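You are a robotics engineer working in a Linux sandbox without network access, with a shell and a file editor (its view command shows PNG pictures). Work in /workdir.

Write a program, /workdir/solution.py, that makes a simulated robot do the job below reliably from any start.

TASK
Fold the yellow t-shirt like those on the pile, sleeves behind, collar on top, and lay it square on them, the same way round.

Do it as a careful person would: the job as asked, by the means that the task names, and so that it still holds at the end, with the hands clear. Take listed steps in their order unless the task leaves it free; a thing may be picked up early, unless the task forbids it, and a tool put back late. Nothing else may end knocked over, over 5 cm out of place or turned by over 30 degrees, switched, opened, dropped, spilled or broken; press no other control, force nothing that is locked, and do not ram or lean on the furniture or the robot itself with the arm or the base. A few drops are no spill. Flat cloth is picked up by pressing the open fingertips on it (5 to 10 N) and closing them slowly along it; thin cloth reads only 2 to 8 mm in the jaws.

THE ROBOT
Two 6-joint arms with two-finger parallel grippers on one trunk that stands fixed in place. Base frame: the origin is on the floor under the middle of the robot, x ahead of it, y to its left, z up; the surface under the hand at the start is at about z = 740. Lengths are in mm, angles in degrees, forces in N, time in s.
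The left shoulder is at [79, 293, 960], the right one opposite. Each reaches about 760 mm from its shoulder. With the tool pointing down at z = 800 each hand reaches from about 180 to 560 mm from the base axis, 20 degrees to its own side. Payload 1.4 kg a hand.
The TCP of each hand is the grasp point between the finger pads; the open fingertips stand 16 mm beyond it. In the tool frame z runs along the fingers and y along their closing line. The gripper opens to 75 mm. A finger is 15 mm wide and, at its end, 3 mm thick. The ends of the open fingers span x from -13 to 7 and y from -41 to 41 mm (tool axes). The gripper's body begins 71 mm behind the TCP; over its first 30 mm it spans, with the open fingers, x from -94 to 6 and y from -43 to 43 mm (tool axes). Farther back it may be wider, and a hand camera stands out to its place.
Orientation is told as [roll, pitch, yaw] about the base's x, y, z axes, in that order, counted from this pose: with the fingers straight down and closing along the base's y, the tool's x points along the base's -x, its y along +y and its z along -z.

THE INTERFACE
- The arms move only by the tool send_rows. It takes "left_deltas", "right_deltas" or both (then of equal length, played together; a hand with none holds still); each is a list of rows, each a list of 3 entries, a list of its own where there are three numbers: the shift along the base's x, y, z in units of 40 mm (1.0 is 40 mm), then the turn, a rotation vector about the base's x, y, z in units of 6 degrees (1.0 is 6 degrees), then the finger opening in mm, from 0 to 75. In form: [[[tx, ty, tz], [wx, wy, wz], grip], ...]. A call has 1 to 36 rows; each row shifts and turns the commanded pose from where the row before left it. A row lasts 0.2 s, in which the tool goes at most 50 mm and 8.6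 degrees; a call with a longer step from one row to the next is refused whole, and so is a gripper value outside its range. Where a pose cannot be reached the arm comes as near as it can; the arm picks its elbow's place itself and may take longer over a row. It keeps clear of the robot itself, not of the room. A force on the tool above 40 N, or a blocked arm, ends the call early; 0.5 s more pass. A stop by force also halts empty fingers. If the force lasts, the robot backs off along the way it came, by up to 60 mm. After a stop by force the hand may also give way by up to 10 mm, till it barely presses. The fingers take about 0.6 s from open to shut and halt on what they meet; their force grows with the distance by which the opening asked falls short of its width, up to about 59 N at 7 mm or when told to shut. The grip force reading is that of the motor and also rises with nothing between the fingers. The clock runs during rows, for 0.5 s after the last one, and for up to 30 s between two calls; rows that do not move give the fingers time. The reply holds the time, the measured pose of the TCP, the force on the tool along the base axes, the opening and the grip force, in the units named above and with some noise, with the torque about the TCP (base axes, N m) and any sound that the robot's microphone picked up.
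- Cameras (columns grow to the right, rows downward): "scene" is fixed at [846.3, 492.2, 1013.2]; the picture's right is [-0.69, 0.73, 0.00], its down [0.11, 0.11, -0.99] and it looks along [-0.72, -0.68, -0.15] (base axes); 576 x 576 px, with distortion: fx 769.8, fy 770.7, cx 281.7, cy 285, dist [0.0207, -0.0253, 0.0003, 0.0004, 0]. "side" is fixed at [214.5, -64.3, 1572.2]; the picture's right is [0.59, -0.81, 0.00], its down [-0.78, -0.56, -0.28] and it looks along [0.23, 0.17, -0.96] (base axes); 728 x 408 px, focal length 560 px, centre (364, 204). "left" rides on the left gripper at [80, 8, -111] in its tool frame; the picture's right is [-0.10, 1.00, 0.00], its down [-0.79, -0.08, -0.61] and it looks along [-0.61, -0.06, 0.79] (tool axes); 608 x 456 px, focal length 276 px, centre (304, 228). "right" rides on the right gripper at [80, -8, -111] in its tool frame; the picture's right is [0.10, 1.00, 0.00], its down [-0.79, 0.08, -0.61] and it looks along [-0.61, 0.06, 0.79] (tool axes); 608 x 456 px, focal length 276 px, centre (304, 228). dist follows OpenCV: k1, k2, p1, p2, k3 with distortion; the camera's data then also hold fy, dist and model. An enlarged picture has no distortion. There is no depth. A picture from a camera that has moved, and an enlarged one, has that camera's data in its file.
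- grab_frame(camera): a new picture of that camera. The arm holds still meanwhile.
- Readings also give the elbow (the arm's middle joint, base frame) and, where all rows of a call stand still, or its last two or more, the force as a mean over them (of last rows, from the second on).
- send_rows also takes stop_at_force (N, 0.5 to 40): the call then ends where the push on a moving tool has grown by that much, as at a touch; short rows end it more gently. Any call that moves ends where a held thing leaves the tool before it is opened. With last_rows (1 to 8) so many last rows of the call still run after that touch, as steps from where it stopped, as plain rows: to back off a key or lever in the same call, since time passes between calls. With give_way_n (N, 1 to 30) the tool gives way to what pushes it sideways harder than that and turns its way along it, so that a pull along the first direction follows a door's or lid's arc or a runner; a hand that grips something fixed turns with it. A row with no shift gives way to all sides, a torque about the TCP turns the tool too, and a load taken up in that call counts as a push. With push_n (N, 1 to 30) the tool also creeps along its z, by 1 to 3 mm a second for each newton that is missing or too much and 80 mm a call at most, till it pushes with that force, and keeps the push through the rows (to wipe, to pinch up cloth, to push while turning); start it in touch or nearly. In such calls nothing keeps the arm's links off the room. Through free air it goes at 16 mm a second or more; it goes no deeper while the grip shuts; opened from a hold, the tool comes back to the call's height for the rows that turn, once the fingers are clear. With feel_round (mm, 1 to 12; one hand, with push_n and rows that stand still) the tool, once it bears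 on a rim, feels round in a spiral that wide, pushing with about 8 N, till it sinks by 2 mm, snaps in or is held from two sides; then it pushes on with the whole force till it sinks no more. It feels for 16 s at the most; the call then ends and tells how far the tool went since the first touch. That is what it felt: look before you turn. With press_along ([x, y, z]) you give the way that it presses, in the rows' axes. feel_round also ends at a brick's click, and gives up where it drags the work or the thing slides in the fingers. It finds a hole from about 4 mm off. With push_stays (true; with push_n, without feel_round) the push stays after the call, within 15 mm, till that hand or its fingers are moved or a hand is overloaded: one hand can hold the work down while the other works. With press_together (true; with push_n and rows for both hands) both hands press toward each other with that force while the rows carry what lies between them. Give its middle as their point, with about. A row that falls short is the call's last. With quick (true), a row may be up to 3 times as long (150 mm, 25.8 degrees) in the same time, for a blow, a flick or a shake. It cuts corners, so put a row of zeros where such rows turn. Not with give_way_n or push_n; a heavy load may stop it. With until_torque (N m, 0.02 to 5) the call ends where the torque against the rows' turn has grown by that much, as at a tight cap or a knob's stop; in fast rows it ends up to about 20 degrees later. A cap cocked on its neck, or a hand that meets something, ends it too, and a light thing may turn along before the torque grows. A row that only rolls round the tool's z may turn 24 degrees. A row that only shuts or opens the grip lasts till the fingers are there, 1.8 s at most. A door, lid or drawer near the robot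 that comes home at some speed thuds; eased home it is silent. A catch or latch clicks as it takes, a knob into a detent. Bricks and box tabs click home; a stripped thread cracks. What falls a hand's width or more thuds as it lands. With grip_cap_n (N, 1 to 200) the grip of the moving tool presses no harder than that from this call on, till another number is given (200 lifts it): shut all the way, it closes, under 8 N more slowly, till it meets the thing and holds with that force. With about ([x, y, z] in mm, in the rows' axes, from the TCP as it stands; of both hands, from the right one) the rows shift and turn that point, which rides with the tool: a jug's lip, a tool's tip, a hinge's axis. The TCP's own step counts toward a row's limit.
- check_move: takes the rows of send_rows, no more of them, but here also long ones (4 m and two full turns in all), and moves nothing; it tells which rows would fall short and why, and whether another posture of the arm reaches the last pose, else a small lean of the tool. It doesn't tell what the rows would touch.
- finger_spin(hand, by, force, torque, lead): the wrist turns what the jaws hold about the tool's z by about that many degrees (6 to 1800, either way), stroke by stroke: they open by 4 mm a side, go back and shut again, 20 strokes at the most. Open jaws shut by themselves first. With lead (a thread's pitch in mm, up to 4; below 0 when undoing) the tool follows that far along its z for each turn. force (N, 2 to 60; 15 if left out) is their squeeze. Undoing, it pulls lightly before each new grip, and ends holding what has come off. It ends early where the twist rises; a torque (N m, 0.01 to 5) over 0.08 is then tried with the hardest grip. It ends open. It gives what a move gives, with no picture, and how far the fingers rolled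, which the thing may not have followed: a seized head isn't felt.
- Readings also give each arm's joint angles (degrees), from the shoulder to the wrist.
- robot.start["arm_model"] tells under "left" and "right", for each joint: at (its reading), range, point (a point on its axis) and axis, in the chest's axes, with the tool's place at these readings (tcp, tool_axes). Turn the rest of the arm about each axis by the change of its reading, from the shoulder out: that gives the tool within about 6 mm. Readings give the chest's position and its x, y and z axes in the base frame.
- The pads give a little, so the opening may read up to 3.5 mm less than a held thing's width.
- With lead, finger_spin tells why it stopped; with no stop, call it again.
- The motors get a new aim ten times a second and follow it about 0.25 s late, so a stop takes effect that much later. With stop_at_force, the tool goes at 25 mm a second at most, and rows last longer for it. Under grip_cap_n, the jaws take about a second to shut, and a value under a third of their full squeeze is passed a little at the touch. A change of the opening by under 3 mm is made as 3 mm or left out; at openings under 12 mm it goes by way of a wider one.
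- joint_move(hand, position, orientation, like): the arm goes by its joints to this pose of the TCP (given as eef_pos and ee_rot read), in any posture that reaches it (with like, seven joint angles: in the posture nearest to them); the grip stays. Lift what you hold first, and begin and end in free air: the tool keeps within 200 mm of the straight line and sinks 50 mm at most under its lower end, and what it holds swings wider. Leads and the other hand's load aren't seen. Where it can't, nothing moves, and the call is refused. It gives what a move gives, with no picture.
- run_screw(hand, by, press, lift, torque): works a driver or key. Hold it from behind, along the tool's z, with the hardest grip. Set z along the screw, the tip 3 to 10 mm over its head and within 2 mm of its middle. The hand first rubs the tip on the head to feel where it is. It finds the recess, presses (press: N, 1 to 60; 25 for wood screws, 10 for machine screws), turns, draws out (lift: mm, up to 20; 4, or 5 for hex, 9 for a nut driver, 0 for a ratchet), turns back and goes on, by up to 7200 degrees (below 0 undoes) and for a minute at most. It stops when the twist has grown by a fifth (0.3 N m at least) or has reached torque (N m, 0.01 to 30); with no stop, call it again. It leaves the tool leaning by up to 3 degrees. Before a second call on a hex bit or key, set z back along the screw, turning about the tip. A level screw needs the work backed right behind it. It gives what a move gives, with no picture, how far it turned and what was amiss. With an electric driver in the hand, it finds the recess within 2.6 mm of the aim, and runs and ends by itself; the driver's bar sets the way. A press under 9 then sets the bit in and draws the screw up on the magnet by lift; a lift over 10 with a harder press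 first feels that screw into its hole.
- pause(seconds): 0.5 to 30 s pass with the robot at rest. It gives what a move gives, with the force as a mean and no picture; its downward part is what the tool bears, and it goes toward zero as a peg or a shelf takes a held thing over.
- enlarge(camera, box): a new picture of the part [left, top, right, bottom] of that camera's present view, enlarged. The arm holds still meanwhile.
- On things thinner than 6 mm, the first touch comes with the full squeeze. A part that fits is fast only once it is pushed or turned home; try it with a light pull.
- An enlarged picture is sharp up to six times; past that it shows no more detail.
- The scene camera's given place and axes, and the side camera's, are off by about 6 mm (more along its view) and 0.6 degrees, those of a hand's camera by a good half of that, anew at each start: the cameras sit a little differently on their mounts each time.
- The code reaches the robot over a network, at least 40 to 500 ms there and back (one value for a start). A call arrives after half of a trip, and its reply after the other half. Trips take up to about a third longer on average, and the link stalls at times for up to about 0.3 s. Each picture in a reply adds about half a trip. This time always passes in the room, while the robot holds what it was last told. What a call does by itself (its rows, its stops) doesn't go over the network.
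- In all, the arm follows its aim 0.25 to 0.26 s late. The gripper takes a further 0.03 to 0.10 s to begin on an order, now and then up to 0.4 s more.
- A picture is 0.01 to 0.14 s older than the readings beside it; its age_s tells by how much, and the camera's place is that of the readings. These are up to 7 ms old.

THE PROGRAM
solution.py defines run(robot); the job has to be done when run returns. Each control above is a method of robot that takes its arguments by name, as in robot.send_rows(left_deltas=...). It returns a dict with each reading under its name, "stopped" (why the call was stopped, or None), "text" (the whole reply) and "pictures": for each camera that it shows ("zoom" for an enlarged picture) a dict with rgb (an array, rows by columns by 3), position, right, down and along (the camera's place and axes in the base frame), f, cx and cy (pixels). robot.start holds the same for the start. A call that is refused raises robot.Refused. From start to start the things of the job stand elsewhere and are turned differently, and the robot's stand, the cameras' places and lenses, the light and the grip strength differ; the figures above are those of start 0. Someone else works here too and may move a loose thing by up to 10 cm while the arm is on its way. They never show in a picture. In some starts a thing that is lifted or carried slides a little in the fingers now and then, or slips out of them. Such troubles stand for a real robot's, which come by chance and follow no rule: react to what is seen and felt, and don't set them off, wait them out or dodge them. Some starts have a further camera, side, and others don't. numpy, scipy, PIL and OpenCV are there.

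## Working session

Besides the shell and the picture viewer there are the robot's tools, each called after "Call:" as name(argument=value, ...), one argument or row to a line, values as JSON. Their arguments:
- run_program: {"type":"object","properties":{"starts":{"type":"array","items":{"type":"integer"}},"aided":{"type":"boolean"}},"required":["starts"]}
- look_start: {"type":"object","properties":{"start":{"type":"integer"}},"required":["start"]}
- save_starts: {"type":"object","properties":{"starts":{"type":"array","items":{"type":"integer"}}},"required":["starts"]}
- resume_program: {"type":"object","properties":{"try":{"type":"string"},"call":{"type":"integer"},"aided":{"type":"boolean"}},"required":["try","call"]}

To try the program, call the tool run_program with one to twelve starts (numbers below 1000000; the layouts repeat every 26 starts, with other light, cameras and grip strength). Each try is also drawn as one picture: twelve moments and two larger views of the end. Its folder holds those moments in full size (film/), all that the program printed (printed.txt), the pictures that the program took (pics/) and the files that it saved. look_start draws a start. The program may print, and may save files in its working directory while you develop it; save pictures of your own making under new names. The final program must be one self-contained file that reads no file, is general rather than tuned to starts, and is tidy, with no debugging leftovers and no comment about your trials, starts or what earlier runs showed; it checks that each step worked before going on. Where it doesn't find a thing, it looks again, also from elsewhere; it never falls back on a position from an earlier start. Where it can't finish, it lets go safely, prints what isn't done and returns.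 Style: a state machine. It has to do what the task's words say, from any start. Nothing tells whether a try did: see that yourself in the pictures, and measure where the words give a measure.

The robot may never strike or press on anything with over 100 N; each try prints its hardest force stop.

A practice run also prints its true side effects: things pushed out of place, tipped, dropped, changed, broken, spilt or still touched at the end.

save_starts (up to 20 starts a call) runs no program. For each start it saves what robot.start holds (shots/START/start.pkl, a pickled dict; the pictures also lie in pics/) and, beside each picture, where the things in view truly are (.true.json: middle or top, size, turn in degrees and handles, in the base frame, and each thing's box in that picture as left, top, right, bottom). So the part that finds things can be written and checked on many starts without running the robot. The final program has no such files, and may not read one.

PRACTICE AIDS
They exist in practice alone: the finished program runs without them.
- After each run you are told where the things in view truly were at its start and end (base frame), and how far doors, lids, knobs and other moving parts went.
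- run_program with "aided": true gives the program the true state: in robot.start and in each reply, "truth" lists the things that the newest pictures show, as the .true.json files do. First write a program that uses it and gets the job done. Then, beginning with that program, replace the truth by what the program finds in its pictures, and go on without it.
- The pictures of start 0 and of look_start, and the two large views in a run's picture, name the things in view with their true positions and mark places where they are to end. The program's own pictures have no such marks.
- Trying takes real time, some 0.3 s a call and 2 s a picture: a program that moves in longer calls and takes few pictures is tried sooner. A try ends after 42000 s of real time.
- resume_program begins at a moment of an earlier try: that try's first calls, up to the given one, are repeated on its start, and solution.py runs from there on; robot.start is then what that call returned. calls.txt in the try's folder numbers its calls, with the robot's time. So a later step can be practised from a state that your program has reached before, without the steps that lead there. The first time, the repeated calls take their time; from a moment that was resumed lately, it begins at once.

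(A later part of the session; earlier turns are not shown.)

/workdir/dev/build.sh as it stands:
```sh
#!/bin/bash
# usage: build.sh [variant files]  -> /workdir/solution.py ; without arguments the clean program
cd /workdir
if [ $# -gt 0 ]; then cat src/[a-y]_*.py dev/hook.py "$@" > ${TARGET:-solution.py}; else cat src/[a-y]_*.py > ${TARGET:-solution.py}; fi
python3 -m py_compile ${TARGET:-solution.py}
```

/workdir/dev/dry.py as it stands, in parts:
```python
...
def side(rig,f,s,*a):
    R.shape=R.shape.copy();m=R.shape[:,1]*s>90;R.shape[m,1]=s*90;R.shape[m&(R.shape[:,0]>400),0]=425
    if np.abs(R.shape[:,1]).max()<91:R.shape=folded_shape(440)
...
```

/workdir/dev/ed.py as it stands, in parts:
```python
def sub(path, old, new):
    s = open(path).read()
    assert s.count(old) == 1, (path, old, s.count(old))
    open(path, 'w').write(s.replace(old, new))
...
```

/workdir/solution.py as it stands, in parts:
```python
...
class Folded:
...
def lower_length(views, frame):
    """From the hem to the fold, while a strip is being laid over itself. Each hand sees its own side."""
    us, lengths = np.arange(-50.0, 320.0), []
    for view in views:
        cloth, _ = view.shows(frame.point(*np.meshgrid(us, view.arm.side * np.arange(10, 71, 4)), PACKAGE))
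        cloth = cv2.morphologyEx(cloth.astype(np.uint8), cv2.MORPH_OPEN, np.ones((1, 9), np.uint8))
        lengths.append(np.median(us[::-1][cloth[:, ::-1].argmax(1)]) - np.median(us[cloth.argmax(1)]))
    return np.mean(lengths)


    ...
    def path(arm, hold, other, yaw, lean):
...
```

```bash
cd /workdir && cat src/c_skills.py
```

```text
# ---------------------------------------------------------------- looking

def shoot(rig, arm):
    return View(rig, arm, rig.robot.grab_frame(camera=arm.name)["pictures"][arm.name])


def look(rig, *stations):
    views = []
    for station in stations:
        rig.travel(station)
        views += [shoot(rig, arm) for arm in station]
    return views


def mirrored(rig, tip, yaw=0.0, pitch=0.0, middle=0.0):
    """A pose for the left hand and its mirror image for the right, fingers shut."""
    return {arm: Pose((tip[0], middle + arm.side * tip[1], tip[2]), attitude(0, pitch, arm.side * yaw), 0)
            for arm in rig.arms}


def vantage(arm, target, yaw, distance):
    """A pose whose camera has the target in the part of its picture that the fingers leave free."""
    across = heading(bearing(target - arm.points[0]) + 90)
    for lean in sorted(range(-20, 55, 5), key=abs):
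        axes = turn(across, -lean) @ attitude(0, 0, yaw)
        camera = target - distance * (turn(axes[:, 1], -20) @ axes[:, 2])
        pose = Pose(camera - axes @ CAMERA, axes, 0)
        if arm.solve(pose, arm.zero, margin=6) is not None:
            return pose
    raise Trouble(f"the {arm.name} camera cannot be brought over {np.round(target)}")


def look_across(rig, middle):
    """Views of cloth in front of the robot, by both hands from its two sides."""
    x, y = np.clip(middle[:2], (340, -60), (445, 60))
    return look(rig, *[mirrored(rig, (x + step, 115, 935), -90, -18, y) for step in (-35, 35)])


def look_round(rig, arm, middle):
    """Views of a folded shirt by one hand, from above its two sides."""
    out = bearing(middle - arm.points[0])
    first = 1 if wrap(bearing(-arm.goal.axes[:, 0]) - out) > 0 else -1
    stations = [{arm: vantage(arm, middle + step * heading(out), out + 80 * side, 330)}
                for side, step in ((first, -35), (first, 35), (-first, 35), (-first, -35))]
    other = rig.other(arm)
    if np.linalg.norm(other.goal.tip - rig.rest(other).tip) > 20:
        rig.travel({other: rig.rest(other), **stations[0]})
    return look(rig, *stations)


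def doubt(rig, patch):
    """Ask for a new look at a shirt that seems to have moved, unless such a look has found it at this very place."""
    middle = patch.points[patch.mask].mean(0)
    if rig.doubted is None or np.linalg.norm(middle - rig.doubted) > 10:
        rig.doubted = middle
        raise Trouble("the shirt does not seem to be where it was")


def confirm(rig, arm, patch):
    """From just above the shirt, make sure that it still lies where it was measured. Gives the view."""
    view = shoot(rig, arm)
    if patch.missing(view) > 0.18:
        doubt(rig, patch)
    return view


# ---------------------------------------------------------------- handling cloth

FRONT = 204.0                                   # a low camera nearer than this meets the robot's mount
HOLDS = np.array([(45, 125), (45, -125), (365, 135), (365, -135)])      # places to press on a flat shirt
HEM_CORNER, SLEEVE_END = (4, 171), (301, 239)   # where a flat shirt's side is pinched
BOTH_PLIES = 1.25                               # the jaws' least opening on a shirt's front and back together
HEM_ROLLS = (25, 45)                            # the hand rolls the hem over, from the pinch to laying it down
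ARC_STEPS, ARC_LOOK, ARC_BACK = 22, 17, 8       # of the collar's arc: all, those up to a look, and where to start anew
BEND = 10                                       # the length of cloth that the round of the collar's fold takes up
TAUT, ROLL_ON = 16, 6                           # the pull that lays the collar flat, and how far it rolls the fold on
COLLAR_WIPE = 25                                # how far the fingers stroke the shoulders as they let go
JAWS, BEFORE, UNDER = 50, 22, 15                # scooping an edge: the opening, the finger's way outside and under it
ALL_PLIES = (6.0, 5.5, 4.5)                     # the jaws' least opening on a folded shirt, try by try
BALANCE = 0.47                                  # the share of its length at which a folded shirt hangs level
# The hand's way over the pile, as (distance short of the place, height above the pile, lean of the tool).
ONTO_PILE = ((201, 25, 35), (131, 55, 25), (94, 88, 18), (56, 120, 12), (28, 88, 12), (5, 53, 14), (-12, 22, 18))


def touch(rig, poses, force):
    """Set the fingertips down on the poses from above and press with the force."""
    rig.go({arm: pose.but(22 * UP) for arm, pose in poses.items()})
    rig.settle(poses)
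    rig.follow({arm: [pose.but(height * UP) for height in (18, 13, 9, 5, 2)]
                + [pose.but(press=share * force) for share in (0.2, 0.5, 0.8, 1)] for arm, pose in poses.items()})
    for _ in range(4):
        rise = {arm: arm.pose().tip[2] - arm.goal.tip[2] for arm in poses}
        off = [arm for arm in poses if abs(rise[arm]) > 1.5]
        if not off:
            return
        rig.follow({arm: [arm.goal.but(rise[arm] * UP)] for arm in off})


def press_along(rig, paths, force):
    """From above the paths' beginnings: press on the cloth, move it along them and lift off."""
    touch(rig, {arm: path[0] for arm, path in paths.items()}, force)
    rig.follow({arm: [pose.but((arm.goal.tip[2] - path[0].tip[2]) * UP, press=force) for pose in path[1:]]
                for arm, path in paths.items()})
    rig.carry({arm: [arm.goal.but(height * UP, press=0) for height in (0, 8, 25, 55)] for arm in paths})


def hold_pairs(start, end):
    """Pairs of holds for sliding a flat shirt, those first that pull the cloth rather than push it."""
    grid = np.stack(np.meshgrid(np.arange(10, 440, 20.0), np.arange(-250, 251, 20.0)), -1).reshape(-1, 2)
    cloth = grid[[cv2.pointPolygonTest(np.float32(outline(PATTERN)), point, False) > 0 for point in grid.tolist()]]
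    drag = start.local(end.point(*cloth.T)) - cloth
    drag /= np.linalg.norm(drag, axis=1)[:, None] + 1e-6
    centre = cloth.mean(0)
    load = np.r_[drag.mean(0), ((cloth - centre) * drag[:, ::-1]).mean(0) @ (1, -1)]

    def pushing(pair):
        a, b = pair - centre
        forces = np.linalg.lstsq([[1, 0, 1, 0], [0, 1, 0, 1], [-a[1], a[0], -b[1], b[0]]], load, rcond=None)[0]
        apart = (a - b) / np.linalg.norm(a - b)
        return min(sum(1.3 * np.linalg.norm(force) - force @ arm / np.linalg.norm(arm)
                       for force, arm in ((forces[:2] + t * apart, a), (forces[2:] - t * apart, b)))
                   for t in np.linspace(-0.5, 1, 16))
    return sorted(HOLDS[[(0, 1), (2, 3), (2, 1), (0, 3), (2, 0), (1, 3)]], key=pushing)


def slide(rig, start, end, pairs):
    """Slide the shirt from one frame to another, each hand pressing on it, with the first pair in reach."""
    count = int(np.linalg.norm(start.point(*HOLDS.T) - end.point(*HOLDS.T), axis=1).max() / 12) + 2
    shift, spin = end.origin - start.origin, wrap(end.angle - start.angle)
    frames = [Frame(*(start.origin + t * shift)[:2], start.angle + t * spin) for t in np.r_[0, ease(count)]]

    def path(arm, hold, other, yaw, lean):
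        taut = 3 * (hold - other) / np.linalg.norm(hold - other)
        tips = [frame.point(*(hold + taut * min(1, k / 3)), CLOTH) for k, frame in enumerate(frames)]
        if hold[0] < PATTERN[1, 0]:
            axes = [attitude(0, -lean, -arm.side * yaw)] * len(tips)
        else:
            axes = arm.leans([tip + 60 * UP for tip in tips], bearing(tips[-1] - arm.points[0]))
        return [Pose(tip, tool, 0) for tip, tool in zip(tips, axes)]

    for left, right in pairs:
        for posture in ((80, 30), (80, 40), (0, -8), (45, 0)):
            try:
                paths = {rig.left: path(rig.left, left, right, *posture),
                         rig.right: path(rig.right, right, left, *posture)}
            except Trouble:
                continue
            above = {arm: poses[0].but(60 * UP) for arm, poses in paths.items()}
            if rig.allows({arm: [above[arm]] + [pose.but(-5 * UP, press=4) for pose in poses] + [poses[-1].but(50 * UP)]
                           for arm, poses in paths.items()}) and rig.tries(above):
                press_along(rig, paths, 4)
                return
    raise Trouble("the hands do not reach the shirt")


def shove(rig, arm, patch, start, end, spin):
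    """Move a folded shirt under the two open fingertips, from start to end, and turn it on the way."""
    first, last = (bearing(point - arm.points[0]) for point in (start, end))
    count = int(max(abs(spin) / 6, np.linalg.norm(end - start) / 12)) + 2
    turned, shares = spin + np.clip(spin, -4.5, 4.5), np.r_[0, ease(count)]      # the cloth follows a little late
    yaws = ((first + last - turned) / 2 if abs(spin) > 30 else last - turned) + shares * turned
    tips = [np.r_[(start + t * (end - start))[:2], TABLE + 8] for t in shares]
    path = [Pose(tip, tool, 75) for tip, tool in zip(tips, arm.leans(tips, yaws))]
    rig.travel({arm: path[0].but(85 * UP, grip=0)})
    confirm(rig, arm, patch)
    rig.follow({arm: [arm.goal.but(grip=75)]})
    press_along(rig, {arm: path}, 3)


def closing_line(pose, toward):
    """The direction along the jaws' closing line that points most nearly the given way."""
    return pose.axes[:, 1] * np.sign(pose.axes[:, 1] @ toward)


def astride(arm, edge, inward):
    """Open jaws across a flat edge: one finger bears on the table just outside it, the other on the cloth."""
    opening = 33
    tip = edge + heading(inward) * opening / 2
    axes = arm.leans([tip - 8 * UP, tip + 30 * UP] * 2, wrap(2 * (inward - 90)) / 2, -6)[1]
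    return Pose(tip, turn(heading(inward + 90), -2.5) @ axes, opening)


def pinch(rig, grips):
    """Pinch up cloth, for {arm: (pose, inward)}: the inner finger stays and the outer one closes on it."""
    for _ in range(3):
        touch(rig, {arm: pose for arm, (pose, _) in grips.items()}, 6)
        rig.follow({arm: [arm.goal.but(shut / 2 * closing_line(pose, heading(inward)), grip=pose.grip - shut)
                          for shut in pose.grip * np.arange(1, 9) / 8] for arm, (pose, inward) in grips.items()})
        grips = {arm: (pose.but((-3 if arm.holds() else 9) * heading(inward)), inward)
                 for arm, (pose, inward) in grips.items() if arm.gap < BOTH_PLIES}
        if not grips:
            return
        rig.follow({arm: [arm.goal.but(height * UP, grip=pose.grip, press=0) for height in (3, 6, 15, 22)]
                    for arm, (pose, _) in grips.items()})
    raise Trouble("the fingers do not get hold of the cloth")


def letting_go(pose, toward, wipe):
    """Open the jaws in a direction, wipe the pinched curl flat that way, and draw the hand back."""
    line = closing_line(pose, toward)
    path = [pose.but(k / 2 * line * (1, 1, 0) + abs(k / 2 * line[2]) * UP, grip=k, press=0) for k in (12, 18, 24)]
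    level = line * (1, 1, 0) / np.linalg.norm(line[:2])
    path += [path[-1].but(t * wipe * level) for t in (0.2, 0.4, 0.6, 0.8, 1.0)]
    return path + [path[-1].but(k * (0.6 * UP - 0.5 * pose.axes[:, 2])) for k in (10, 28, 50)]


def carry_over(rig, paths, toward, steps=None):
    """Carry pinched cloth along the paths, or these steps of them. If a hand loses it, the other lays it back."""
    try:
        rig.follow({arm: path if steps is None else [path[k] for k in steps] for arm, path in paths.items()})
    except Trouble:
        reached = [np.argmin([np.linalg.norm(pose.tip - arm.goal.tip) for pose in path])
                   for arm, path in paths.items() if arm.holds()]
        if reached:
            rig.follow({arm: [pose.but(8 * UP) for pose in path[min(reached)::-1]] for arm, path in paths.items()})
            rig.carry({arm: letting_go(arm.goal, -toward, 20) for arm in paths})
        raise


def take_side(rig, arm, frame, side, edge, pattern):
    """Pinch the shirt's side at edge, a (u, distance from the middle). Gives the frame as this hand finds it.

    With a pattern, the shirt is flat here and the hand's camera checks its place from close by."""
    point, other = frame.point(edge[0], side * edge[1], CLOTH), rig.other(arm)
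    aside = {} if other.holds() else {other: Pose((400, other.side * 330, 900), attitude(), 0)}
    slants = frame.angle - side * np.array([59, 52, 44, 34, 24])
    for inward in slants:
        pose = astride(arm, point, inward)
        if (pose.tip + pose.axes @ CAMERA)[0] > FRONT or inward == slants[-1]:
            rig.travel({arm: pose.but(55 * UP, grip=0), **aside})
            if rig.allows({arm: [pose, pose.but(-5 * UP - 6 * frame.u, press=6)]}):
                break
    shift = np.zeros(3)
    if pattern is not None:
        found, _, share = fit_shirt([shoot(rig, arm)], frame, pattern, False)
        if share > 0.08:
            shift = found.point(edge[0], side * edge[1], CLOTH) - point
        elif not other.holds():
            raise Trouble("the shirt does not seem to be where it was")
    pinch(rig, {arm: (pose.but(shift), inward)})
    return Frame(*(frame.origin + shift)[:2], frame.angle)


def flap_path(arm, frame, side, line, yaw, rolls, height, haste):
    """The arc on which a hand lays the cloth that it holds over a line, given as a distance from the middle.

    With haste above 1 the hand turns to its last yaw early, which keeps it farther from the other hand."""
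    u, v = frame.local(arm.goal.tip) * (1, side)
    flap, shares = max(v - line, 15), ease(16)
    along, up = np.cos(np.pi * shares), np.sin(np.pi * shares)
    across = v + flap * (along - 1 - 0.15 * up) + 22 * shares        # with slack for the round of the fold
    heights = arm.goal.tip[2] + (0.8 * flap + 8) * up + height * shares
    tips = [frame.point(u, side * offset, z) for offset, z in zip(across, heights)]
    first = bearing(turn(frame.u, -side * rolls[0]) @ arm.goal.axes[:, 1]) - 90
    axes = arm.leans(tips, first + np.minimum(haste * shares, 1) * wrap(frame.angle - side * yaw - first))
    return arm.within_reach([Pose(tip, turn(frame.u, side * np.interp(t, (0, 1), rolls)) @ tool, 0)
                             for t, tip, tool in zip(shares, tips, axes)])


def fold_side(rig, frame, side, hem, sleeve, lines, layer, pattern=None):
    """Fold one side in, by its hem, its sleeve or both; lines are the fold's distances from the middle there."""
    across, beside = (rig.right, rig.left) if side > 0 else (rig.left, rig.right)
    flaps = {}
    if hem is not None:
        found = take_side(rig, across, frame, side, hem, pattern)
        rig.go({across: across.goal.but(3 * UP, press=0, axes=turn(frame.u, side * HEM_ROLLS[0]) @ across.goal.axes)})
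        if not across.holds():
            raise Trouble("the hem has slipped from the fingers")
        flaps[across] = found, side, lines[0], 10, HEM_ROLLS, 5
    if sleeve is not None:
        found = take_side(rig, beside, frame, side, sleeve, pattern)
        flaps[beside] = found, side, lines[1], 30, (0, 0), 16 + 8 * layer
    for haste in (1, 1.6, 2.6):
        paths = {arm: flap_path(arm, *flap, haste) for arm, flap in flaps.items()}
        if rig.allows({arm: [pose.but((arm is across) * 8 * frame.u) for pose in path] for arm, path in paths.items()}):
            break
    carry_over(rig, paths, -side * frame.v)
    rig.carry({arm: letting_go(arm.goal, -side * frame.v, 38 if arm is beside else 0) for arm in paths})
    rig.carry(rig.route({arm: arm.goal.but(arm.side * 70 * frame.v + 20 * UP) for arm in paths}))


def collar_path(arm, held, strip, length, pull, sideways, lean, roll):
    """The way of a hand that holds a shoulder: up, over and down at a slant, so that the strip rolls over itself.

    Once the fold has formed, the last steps go farther by the pull, which takes the slack out of the upper half."""
    frame, path = strip.frame, []
    first, v = frame.local(held.tip)
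    last = Pose(0, turn(frame.v, -roll) @ attitude(0, -lean, frame.angle - arm.side * 80), 0)
    foot = strip.length - 2 * length + 35 - roll - lean        # where the falling leg would meet the table
    half = (first - foot) / 2
    for t, pulled in zip(ease(ARC_STEPS), np.interp(range(ARC_STEPS), (ARC_LOOK - 1, ARC_STEPS - 1), (0, pull))):
        u = first + t * (foot + 26 - first)
        height = np.hypot(half, 60) - np.hypot(u - foot - half, 60)
        tip = frame.point(u - pulled, v + arm.side * min(8 * t, 2) + t * sideways, held.tip[2] + height)
        path.append(Pose(tip, held.toward(last, t).axes, 0))
    return arm.within_reach(path)


def collar_paths(rig, held, strip, *shape):
    """The ways of both hands, leaning so that they keep clear of each other and of the robot."""
    frame, lean, roll = strip.frame, 27, 8
    for _ in range(6):
        paths = {arm: collar_path(arm, pose, strip, *shape, lean, roll) for arm, pose in held.items()}
        wholes = {arm: path + letting_go(path[-1], -frame.u, COLLAR_WIPE) for arm, path in paths.items()}
        hindrance = rig.hindrance({arm: [pose.but(-3 * arm.side * frame.v) for pose in wholes[arm]] for arm in held})
        if not hindrance:
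            break
        lean, roll = (lean + 4, roll) if "other arm" in hindrance else (lean, roll - 4)
    return paths


def take_shoulders(rig, strip):
    """Pinch the strip by its two far corners. Gives how far to the left of the strip's axis their middle is."""
    frame, grips = strip.frame, {}
    _, right, left = np.median(strip.patch.sides(strip.length - 65, strip.length - 35), 0)
    for arm, v in ((rig.left, left - 12), (rig.right, right + 12)):
        edge = frame.point(np.median(strip.patch.ends(v - 7, v + 7)[:, 2]), v, CLOTH)
        inward = frame.angle - arm.side * 135
        grips[arm] = astride(arm, edge - 5 * heading(inward), inward), inward
    rig.travel({arm: pose.but(45 * UP, grip=0) for arm, (pose, _) in grips.items()})
    for arm in rig.arms:
        confirm(rig, arm, strip.patch)
    rig.follow({arm: [arm.goal.but(grip=pose.grip)] for arm, (pose, _) in grips.items()})
    pinch(rig, grips)
    return (left + right) / 2


def fold_collar(rig, strip, length, offset):
    """Lay the shoulders on the hem, at an offset to the side, so that the shirt ends as long as asked.

    Before they come down, the hands look where the fold has formed; if it is off, they go back and lay it anew."""
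    def arc(asked, pull, steps):
        carry_over(rig, collar_paths(rig, held, strip, asked, pull, sideways), -frame.u, steps)

    def upper_length():
        return strip.length - BEND - lower_length([shoot(rig, arm) for arm in rig.arms], frame)
    frame, sideways = strip.frame, offset - take_shoulders(rig, strip)
    held = {arm: arm.goal for arm in rig.arms}
    wanted = asked = length - ROLL_ON
    arc(asked, TAUT, range(ARC_LOOK))
    formed = upper_length()
    if 8 < abs(wanted - formed) < 60:
        asked = wanted + np.clip(wanted - formed, -18, 18)
        arc(asked, 0, [*range(ARC_LOOK - 2, ARC_BACK, -1), *range(ARC_BACK, ARC_LOOK)])
        formed = upper_length()
    arc(asked, max(2 * (np.clip(formed, wanted, wanted + 8) - asked) + TAUT, 0), range(ARC_LOOK, ARC_STEPS))
    rig.carry({arm: letting_go(arm.goal, -frame.u, COLLAR_WIPE) for arm in rig.arms})


def leaning(arm, frame, tip, pitch, lean):
    """A pose at the tip that leans across the frame toward the other arm, and how much of that lean is out of reach."""
    for lack in range(0, 61, 3):
        pose = Pose(tip, turn(frame.u, arm.side * (lack - lean)) @ attitude(0, -pitch, frame.angle), 0)
        if arm.solve(pose, arm.zero, margin=6) is not None:
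            break
    return pose, lack


def lower_finger(pose):
    return pose.tip - pose.grip / 2 * closing_line(pose, UP)


def skim(rig, arm, way, length):
    """From a touch of the table, move the lower fingertip along it, so lightly that it does not stick."""
    start = lower_finger(arm.pose())
    rig.follow({arm: [arm.goal.but((arm.pose().tip[2] + 1 - arm.goal.tip[2]) * UP, press=0)]})
    for done, aim in zip((0, 0.3, 0.55, 1, 1), (0.3, 0.55, 1, 1, 1)):
        moved = lower_finger(arm.pose()) - start
        stuck = moved @ way < done * length - 6
        if done == 1 and not stuck:
            break
        rise = 2.5 if stuck else np.clip(1 - moved[2], -4, 0)
        rig.go({arm: arm.goal.but((aim - done) * length * way + rise * UP)}, speed=5)


def scoop(rig, arm, pose, way):
    """Slip the lower finger under the edge of a folded shirt and shut the jaws on it.

    The upper finger comes straight down, so that it does not shift the top layer against the others."""
    touch(rig, {arm: pose}, 2)
    if arm.pose().tip[2] > pose.tip[2] + 12:
        raise Trouble("the finger does not get down beside the shirt")
    skim(rig, arm, way, BEFORE + UNDER)
    dive = JAWS / 2 * closing_line(pose, UP) * (1, 1, -1)
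    rig.follow({arm: [arm.goal.but(t * (dive + 8 * t * UP), grip=(1 - t) * JAWS) for t in np.arange(1, 9) / 8]})


def put_back(rig, arm, pose, way):
    """Lay a scooped edge down again, open the jaws upward and draw the lower finger out."""
    rig.go({arm: pose.but(3 * UP)}, speed=10)
    rig.follow({arm: [arm.goal.but(k / 2 * closing_line(pose, UP), grip=k) for k in (14, 22, 30)]})
    rig.carry(rig.route({arm: arm.goal.but(15 * UP - 45 * way)}, speed=10))


def smooth_out(rig, arm, outward):
    """Open the jaws outward and stroke the edge that they held flat."""
    line = closing_line(arm.goal, outward) * (1, 1, 0)
    path = [arm.goal.but(k / 2 * line, grip=k) for k in (14, 22, 30)]
    path += [path[-1].but(t * (45 * outward - 5 * UP)) for t in np.arange(1, 7) / 6]
    rig.carry({arm: path + [path[-1].but(k * (UP + 0.4 * outward)) for k in (8, 20, 38, 60)]})


def draw_onto(rig, arm, package, pile, top, thickness):
    """Take the folded shirt by the side next to the pile, draw it up over the pile and lay it down.

    The shirt always trails at a slant: hanging, it would fall open, and flat, it would drag the pile along."""
    def stations(u, v, pitch):
        u += (pile.length - package.length) / 2
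        return [leaning(arm, pile.frame, pile.frame.point(u, v - side * short, top + height), pitch, lean)
                for short, height, lean in ONTO_PILE]

    def near_edge(patch):
        return np.median(patch.sides(along - 15, along + 15)[:, 2 if side > 0 else 1])
    side, frame, along = arm.side, package.frame, BALANCE * package.length
    edge, way = near_edge(package.patch), -side * frame.v
    room = abs(pile.frame.local(frame.point(along, edge))[1]) - pile.width / 2 - BEFORE
    lean = min(58, np.degrees(np.arctan2(room, top - TABLE + 25)))
    for pitch in range(0, 41, 5):
        pose, lack = leaning(arm, frame, frame.point(along, edge, TABLE + 20), pitch, lean)
        if lack < 4 and max(lack for _, lack in stations(along + 8, side * 60, pitch)) < 10:
            break
    beside = frame.point(along, edge + side * BEFORE, TABLE + 2)
    pose = Pose(beside + JAWS / 2 * closing_line(pose, UP), pose.axes, JAWS)
    rig.travel({arm: pose.but(70 * UP, grip=0)})
    if not abs(near_edge(Patch([confirm(rig, arm, package.patch)], frame, (along, 0), CLOTH)) - edge) < 20:
        doubt(rig, package.patch)
    scoop(rig, arm, pose, way)
    shut, (u, v) = arm.goal, frame.local(arm.pose().tip)
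    rig.carry(rig.route({arm: leaning(arm, frame, frame.point(u, v + side * 10, TABLE + 58), pitch, 48)[0]}, speed=10))
    if arm.gap < thickness:
        put_back(rig, arm, shut, way)
        raise Trouble("the jaws do not hold all layers of the shirt")
    rig.carry(rig.route(*[{arm: pose} for pose, _ in stations(u, v, pitch)], speed=16))
    smooth_out(rig, arm, side * pile.frame.v)
```

```bash
cd /workdir && cat src/d_job.py; cat dev/ed.py; cat dev/clean.py; cat dev/rep.sh
```

```text
# ---------------------------------------------------------------- the job

TWIRL_REACH = 440.0                             # an upright hand turns freely within this radius
STAGE = 355.0                                   # the folded shirt waits this far beside the pile
FLAT_HEM, STRIP_HEM = 287.0, 242.0              # how far ahead the hem lies for folding the sides and the collar
NEAT = 25.0                                     # how far size and edges may be from those of the pile
MOST_VISITS, MOST_TROUBLES = 12, 3              # of one state


class Job:
    """The state machine. Each state looks or acts and returns the next one; None ends the job."""

    def __init__(self, robot):
        self.rig = Rig(robot)
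        self.visits, self.troubles = Counter(), Counter()
        self.frame = self.pattern = None        # the shirt while it lies open
        self.pile = self.top = self.arm = None  # the pile, the print on its top and the arm next to it
        self.sides = []                         # the sides that are still to be folded in
        self.strip = self.package = None        # the shirt with its sides in, and fully folded
        self.middle = self.angle = None         # where the folded shirt is expected
        self.views = []
        self.undone = "the shirt is not folded"

    def run(self):
        state = self.find_shirt
        while state is not None:
            name = state.__name__
            self.visits[name] += 1
            try:
                if self.visits[name] > MOST_VISITS:
                    raise Trouble("it does not get better")
                state = state()
            except Exception as trouble:       # also a refused call, or a measure with nothing to go on
                print(f"Trouble in {name}: {trouble}")
                self.troubles[name] += 1
                self.rig.withdraw()
                state = self.second_look(state) if self.troubles[name] < MOST_TROUBLES else None
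        print(f"Not done: {self.undone}." if self.undone else "The shirt lies folded on the pile.")

    def second_look(self, state):
        """The state to go on with after trouble: the one that looks at what the troubled one works on."""
        return {self.centre_shirt: self.check_flat, self.fold_side: self.check_side, self.draw_in: self.check_strip,
                self.fold_collar: self.check_strip, self.line_up: self.check_package,
                self.lay_on: self.draw_back}.get(state, state)

    def find_shirt(self):
        """Find the open shirt, and calibrate the arms and their cameras on its outline."""
        rig, wider = self.rig, 35 * self.troubles["find_shirt"]
        self.views = look(rig, *[mirrored(rig, (x, y + wider, z), yaw, pitch) for x, y, z, yaw, pitch in (
            (330, 165, 975, 0, 0), (400, 210, 955, -75, 0), (500, 170, 915, -30, -10),
            (330, 150, 885, 30, 0), (270, 150, 865, 0, 0))])
        balance(self.views)
        frame, likeness = match_pattern(Plan(self.views))
        if likeness < 0.55:
            raise Trouble("no open shirt is in sight")
        self.frame, self.pattern, share = fit_shirt(self.views, frame, PATTERN, True)
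        for arm in rig.arms:
            arm.goal = arm.pose().but(grip=0)
        if share < 0.6:
            raise Trouble("the shirt's outline does not show")
        return self.find_pile if self.pile is None else self.centre_shirt

    def find_pile(self):
        """Find the pile in the views so far, or else by looking outward on both sides."""
        again = self.troubles["find_pile"]
        near = None if again else find_pile(self.views)
        if near is None:
            self.views = look(self.rig, *[
                {arm: vantage(arm, np.array([x, arm.side * y, TABLE + 60]), arm.side * (yaw - 30 * again), 330)
                 for arm in self.rig.arms} for x, y, yaw in ((450, 400, 0), (400, 580, 45), (560, 560, 45))])
            near = find_pile(self.views)
        if near is None:
            raise Trouble("no pile is in sight")
        self.arm = self.rig.left if near[1] > 0 else self.rig.right
        self.measure_pile(near)
        self.sides = [self.arm.side, -self.arm.side]
        self.rig.travel({self.arm: self.rig.rest(self.arm)})
        return self.centre_shirt

    def measure_pile(self, near):
        views = look_round(self.rig, self.arm, np.r_[near[:2], TABLE + 62])
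        mark = find_print(views, np.r_[near[:2], TABLE + 62])
        if mark is None:
            raise Trouble("the top of the pile does not show")
        pile = measure_folded(views, mark, mark[2] - 5)
        if pile.likeness < 0:
            raise Trouble("the collar on the pile does not show")
        self.pile, self.top = pile, mark

    def room(self, frame):
        """How much farther than needed the pile is from a flat shirt and from the fingers that pinch it."""
        pile, flip = self.pile, (1, self.arm.side)

        def distance(points):
            offset = pile.frame.local(frame.point(*(points * flip).T)) - (pile.length / 2 - 8, 0)
            return np.linalg.norm(np.maximum(np.abs(offset) - (pile.length / 2, pile.width / 2), 0), axis=1).min()
        return min(distance(np.array([HEM_CORNER, SLEEVE_END])) - 30, distance(outline_samples(self.pattern)[0]) - 8)

    def centre_shirt(self):
        """Slide the shirt to where both hands reach its sides, with its sleeve clear of the pile."""
        away = -self.arm.side
        places = [Frame(FLAT_HEM, away * y, away * angle) for y, angle in ((8, 0), (16, 0), (18, 2), (20, 4), (22, 6))]
        wanted = next((frame for frame in places if self.room(frame) > 6), places[-1])
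        along, across = np.abs(wanted.local(self.frame.origin))
        there = along < 15 and across < 22 and abs(wrap(self.frame.angle - wanted.angle)) < 4.5
        if there and self.room(self.frame) > min(self.room(wanted) - 10, 0) or self.visits["centre_shirt"] > 3:
            return self.fold_side
        slide(self.rig, self.frame, wanted, hold_pairs(self.frame, wanted))
        self.frame = wanted
        return self.check_flat

    def check_flat(self):
        """See where the open shirt has got to."""
        views = look_across(self.rig, self.frame.point(220, 0))
        self.frame, _, share = fit_shirt(views, match_pattern(Plan(views))[0], self.pattern, False)
        return self.centre_shirt if share > 0.5 else self.find_shirt

    def fold_lines(self, side):
        """The fold's distances from the middle at the hem and at the sleeve, for the width of the pile.

        The hem is made a little narrower, so that the shoulders will cover it."""
        half = np.full(2, self.pile.width / 2)
        if side != self.arm.side:
            patch = Patch(self.views, self.frame, (200, 0))
            folded = [np.median(np.abs(patch.sides(*zone)[:, 1 if side > 0 else 2])) for zone in ((15, 90), (290, 370))]
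            half -= 0.5 * np.clip(folded - half, -20, 20)
        return half + (-1, 12 if side == self.arm.side else 14)

    def fold_side(self):
        """Fold the next side in, with its sleeve, onto the shirt's back."""
        side, layer = self.sides[0], 2 - len(self.sides)
        fold_side(self.rig, self.frame, side, HEM_CORNER, SLEEVE_END, self.fold_lines(side), layer, self.pattern)
        return self.check_side

    def check_side(self):
        """Look at the side in hand: fold it again if it is flat, tuck in what sticks out, or go on."""
        side, layer = self.sides[0], 2 - len(self.sides)
        self.views = look_across(self.rig, self.frame.point(220, 0))
        frame, _, share = fit_shirt(self.views, self.frame, self.pattern, False)
        if share > 0.3:
            self.frame = frame
        elif layer == 0:
            return self.find_shirt
        u, right, left = Patch(self.views, self.frame, (200, 0)).sides(8, 420).T
        out = left if side > 0 else -right
        if out[u < 60].max(initial=0) > PATTERN[0, 1] - 12 and out.max() > PATTERN[3, 1] - 25:
            return self.fold_side
        loose = []
        for zone in (u < 150, u > 200):
            farthest = out[zone].max(initial=0)
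            places = u[zone & (out > farthest - 8)]
            loose.append((places[len(places) // 4], farthest + 3) if farthest > self.pile.width / 2 + 32 else None)
        if any(loose) and self.visits["tuck", side] < 2:
            self.visits["tuck", side] += 1
            fold_side(self.rig, self.frame, side, *loose, self.fold_lines(side), 1)
            return self.check_side
        self.sides.pop(0)
        if self.sides:
            return self.fold_side
        self.strip = Folded(self.views, self.frame.point(220, 0), self.frame.angle, CLOTH, 300)
        return self.draw_in

    def draw_in(self):
        """Draw the strip nearer, so that the hands reach its shoulders."""
        frame = self.strip.frame
        hem, collar = frame.origin[1], frame.point(self.strip.length, 0)[1]
        if abs(collar) < 22 and abs(frame.angle) < 3.5:
            wanted, holds = Frame(STRIP_HEM, np.clip(hem, -15, 15), frame.angle), [(60, 60), (60, -60)]
        else:
            wanted, holds = Frame(STRIP_HEM, 0, 0), [(320, 0), (60, 0)][::1 if collar > 0 else -1]
        slide(self.rig, frame, wanted, [np.array(holds)])
        self.frame = wanted
        return self.check_strip

    def check_strip(self):
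        """Measure the strip; if its collar is already folded over, go on to that."""
        self.views = look_across(self.rig, self.frame.point(220, 0))
        self.strip = Folded(self.views, self.frame.point(220, 0), self.frame.angle, CLOTH, 300)
        if self.strip.length < 1.5 * self.pile.length:
            self.middle, self.angle = self.frame.point(self.pile.length / 2 - 15, 0), self.frame.angle + 180
            return self.check_package
        self.frame = self.strip.frame
        return self.fold_collar

    def fold_collar(self):
        """Fold the strip to the length of the pile, and as nearly in half as that allows."""
        length = np.clip((self.strip.length - BEND) / 2, self.pile.length - 8, self.pile.length + 8)
        fold_collar(self.rig, self.strip, length, 8 * self.arm.side)
        self.middle, self.angle = self.frame.point(self.pile.length / 2 - 15, 0), self.frame.angle + 180
        return self.check_package

    def check_package(self):
        """Measure the folded shirt; if it is still a strip, go back to that."""
        middle = np.r_[self.middle[:2], PACKAGE + 12]
        self.package = measure_folded(look_round(self.rig, self.arm, middle), middle, PACKAGE, self.angle)
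        if self.package.length > 1.5 * self.pile.length:
            return self.check_strip
        self.middle, self.angle = self.package.middle(), self.package.frame.angle
        self.undone = "the folded shirt is not on the pile"
        return self.line_up

    def stage(self):
        """The place beside the pile from which the folded shirt is drawn onto it."""
        place = self.pile.frame.point(self.pile.length / 2, -self.arm.side * STAGE)
        too_far = np.clip(np.linalg.norm((place - self.arm.points[0])[:2]) - 520, 0, 50)
        return place + (max(305 - place[0], 0) - too_far) * self.pile.frame.u

    def line_up(self):
        """Turn the folded shirt the same way round as the pile and bring it beside it."""
        arm, place = self.arm, self.stage()
        spin = wrap(self.pile.frame.angle - self.angle)
        along, across = np.abs(self.pile.frame.local(place) - self.pile.frame.local(self.middle))
        patience = 1 + 0.5 * max(self.visits["line_up"] - 3, 0)
        if abs(spin) < 9 * patience and along < 25 * patience and across < 28 * patience:
            return self.check_pile
        if abs(spin) > 30:
            offset = (place - arm.points[0]) * (1, 1, 0)
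            place = place - offset * max(1 - TWIRL_REACH / np.linalg.norm(offset), 0)
            swing = bearing(offset) - bearing(self.middle - arm.points[0])
            spin = swing + wrap(spin - swing)
        shove(self.rig, arm, self.package.patch, self.middle, place, spin)
        self.middle, self.angle = place, self.pile.frame.angle
        return self.check_package

    def check_pile(self):
        """Make sure that the pile is still where it was."""
        before = self.pile
        self.measure_pile(before.middle())
        shift = np.linalg.norm(self.pile.middle() - before.middle())
        spin = wrap(self.pile.frame.angle - before.frame.angle)
        return self.check_package if shift > 12 or abs(spin) > 5 else self.lay_on

    def lay_on(self):
        """Lay the folded shirt on the pile."""
        draw_onto(self.rig, self.arm, self.package, self.pile, self.top[2], ALL_PLIES[self.troubles["lay_on"]])
        return self.inspect

    def draw_back(self):
        """Find a shirt that has not got onto the pile, and draw it clear by the side that lies on the table."""
        pile, away = self.pile, -self.arm.side
        between = pile.length / 2, away * (STAGE - 80)
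        views = look_round(self.rig, self.arm, pile.frame.point(*between, PACKAGE + 12))
        beside = sorted((away * (pile.width / 2 + 25), away * (STAGE + 200)))
        patch = Patch(views, pile.frame, between, PACKAGE, ((-100, pile.length + 100), beside))
        u, right, left = np.median(patch.sides(-np.inf, np.inf), 0)
        middle = (left if away > 0 else right) - away * self.package.width / 2
        if abs(middle) < STAGE - 60:
            hold = away * (self.package.width / 2 - 55)
            start, end = pile.frame.point(u, middle + hold), pile.frame.point(u, away * STAGE + hold)
            shove(self.rig, self.arm, patch, start, end, 0)
            middle = away * STAGE
        self.middle = pile.frame.point(u, middle)
        return self.check_package

    def inspect(self):
        """See that the shirt lies on top, with its print over that of the pile and its edges on the pile's."""
        pile, middle = self.pile, np.r_[self.pile.middle()[:2], self.top[2] + 22]
        views = look_round(self.rig, self.arm, middle)
        patch = Patch(views, pile.frame, (110, 0), self.top[2] + 8, ((-120, 340), (-220, 220)))
        right, left = np.median(patch.sides(20, pile.length - 45)[:, 1:], 0) * (-1, 1) - pile.width / 2
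        near, far = -np.median(patch.ends(-60, 60)[:, 1]), patch.collar()[0] - pile.length
        mark = find_print(views, middle)
        if max(right, left) > 80 or (mark is not None and mark[2] < self.top[2] + 12):
            return self.draw_back
        if mark is None or max(right, left, near, far, *np.abs(mark - self.top)[:2]) > NEAT:
            self.undone = "the folded shirt does not lie square on the pile"
        elif max(abs(self.package.length - pile.length), abs(self.package.width - pile.width)) > NEAT:
            self.undone = "the shirt on the pile is not folded to the size of the others"
        else:
            self.undone = None
        return self.finish

    def finish(self):
        self.rig.travel({arm: self.rig.rest(arm) for arm in self.rig.arms})


def run(robot):
    Job(robot).run()
def sub(path, old, new):
    s = open(path).read()
    assert s.count(old) == 1, (path, old, s.count(old))
    open(path, 'w').write(s.replace(old, new))
A, B, C, D, H = ('/workdir/' + p for p in ('src/a_motion.py', 'src/b_vision.py', 'src/c_skills.py', 'src/d_job.py', 'dev/hook.py'))
"""clean.py RUN [starts]: crops of the last hand pictures of a clean run (two per start)"""
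import sys; sys.path.insert(0,'/workdir/dev')
from sheet import *
ims=[]
for d in dirs(sys.argv[1],sys.argv[2:]):
    P=sorted(glob.glob(d+'/pics/*_right.png'))
    for p in (P[-3],P[-2]):
        im=cv2.imread(p); y=(yellowness(im[...,::-1].copy())>0.36).astype(np.uint8); y[230:]=0
        n,lab,st,c=cv2.connectedComponentsWithStats(y); k=1+st[1:,4].argmax(); x=int(np.clip(c[k][0],140,468)); t=int(np.clip(c[k][1]-115,0,200))
        ims.append(label(np.ascontiguousarray(im[t:t+230,x-140:x+140]),d.split('start')[1]))
cv2.imwrite('/workdir/dev/v.jpg',grid([ims[k:k+6] for k in range(0,len(ims),6)]),[cv2.IMWRITE_JPEG_QUALITY,88])
#!/bin/bash
cd /workdir; for d in runs/$1_*; do f=$d/out.txt; echo "${d#*start} $(grep LOWER $f | cut -c7-9 | tr '\n' ' ')$(grep COLLAR $f | tail -1 | sed 's/COLLAR/C/') S$(grep STRIP $f | tail -1 | grep -o 'L [0-9]*' | cut -c3-) K$(grep PACKAGE $f | sed -n '1p;$p' | grep -o 'L.*W [0-9]*' | tr -d 'LW\n' | tr -s ' ') g$(grep SCOOP $f | cut -d' ' -f2 | tr '\n' ' ')$(grep OVERH $f | tail -1 | sed 's/\.[0-9]//g; s/OVERHANG /O/')"; done > /tmp/a.txt
python3 dev/t29.py $1 | sed 's/size None.*//; s/ z \[[0-9 ]*\]//' | cut -c5- | tr -s ' ' | paste /tmp/a.txt - | tr '\t' ' '
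python3 dev/fin.py $1 check_package:0; cp dev/v.jpg dev/v2.jpg;  python3 dev/fin.py $1 inspect:-1; python3 -c "
import cv2,numpy as np
cv2.imwrite('/workdir/dev/v.jpg',cv2.resize(np.vstack([cv2.imread('/workdir/dev/v2.jpg'),cv2.imread('/workdir/dev/v.jpg')]),None,fx=.9,fy=.9,interpolation=cv2.INTER_AREA))"
```

```bash
cd /workdir && rm -rf dev/src_051 && cp -r src dev/src_051 && python3 - <<'E'
import sys; sys.path.insert(0,'dev')
from ed import *
sub(B,'''    """From the hem to the fold, while a strip is being laid over itself. Each hand sees its own side."""''',
'''    """From the hem to the fold, while a strip is being laid over itself.

    Each hand sees its own side. Glare can only shorten a measure, so the longer one counts for more."""''')
sub(B,"    return np.mean(lengths)\n","    return max(np.mean(lengths), max(lengths) - 5)\n")
sub(C,"np.clip(formed, wanted, wanted + 8)","np.clip(formed, wanted, wanted + 4)")
E
dev/build.sh && awk 'length>120' solution.py | wc -l && rm -rf runs/044_* runs/046_* && md5sum solution.py
```

```text
0
0e8b5601b8691d09f5cea1c9a778bf5d  solution.py
```

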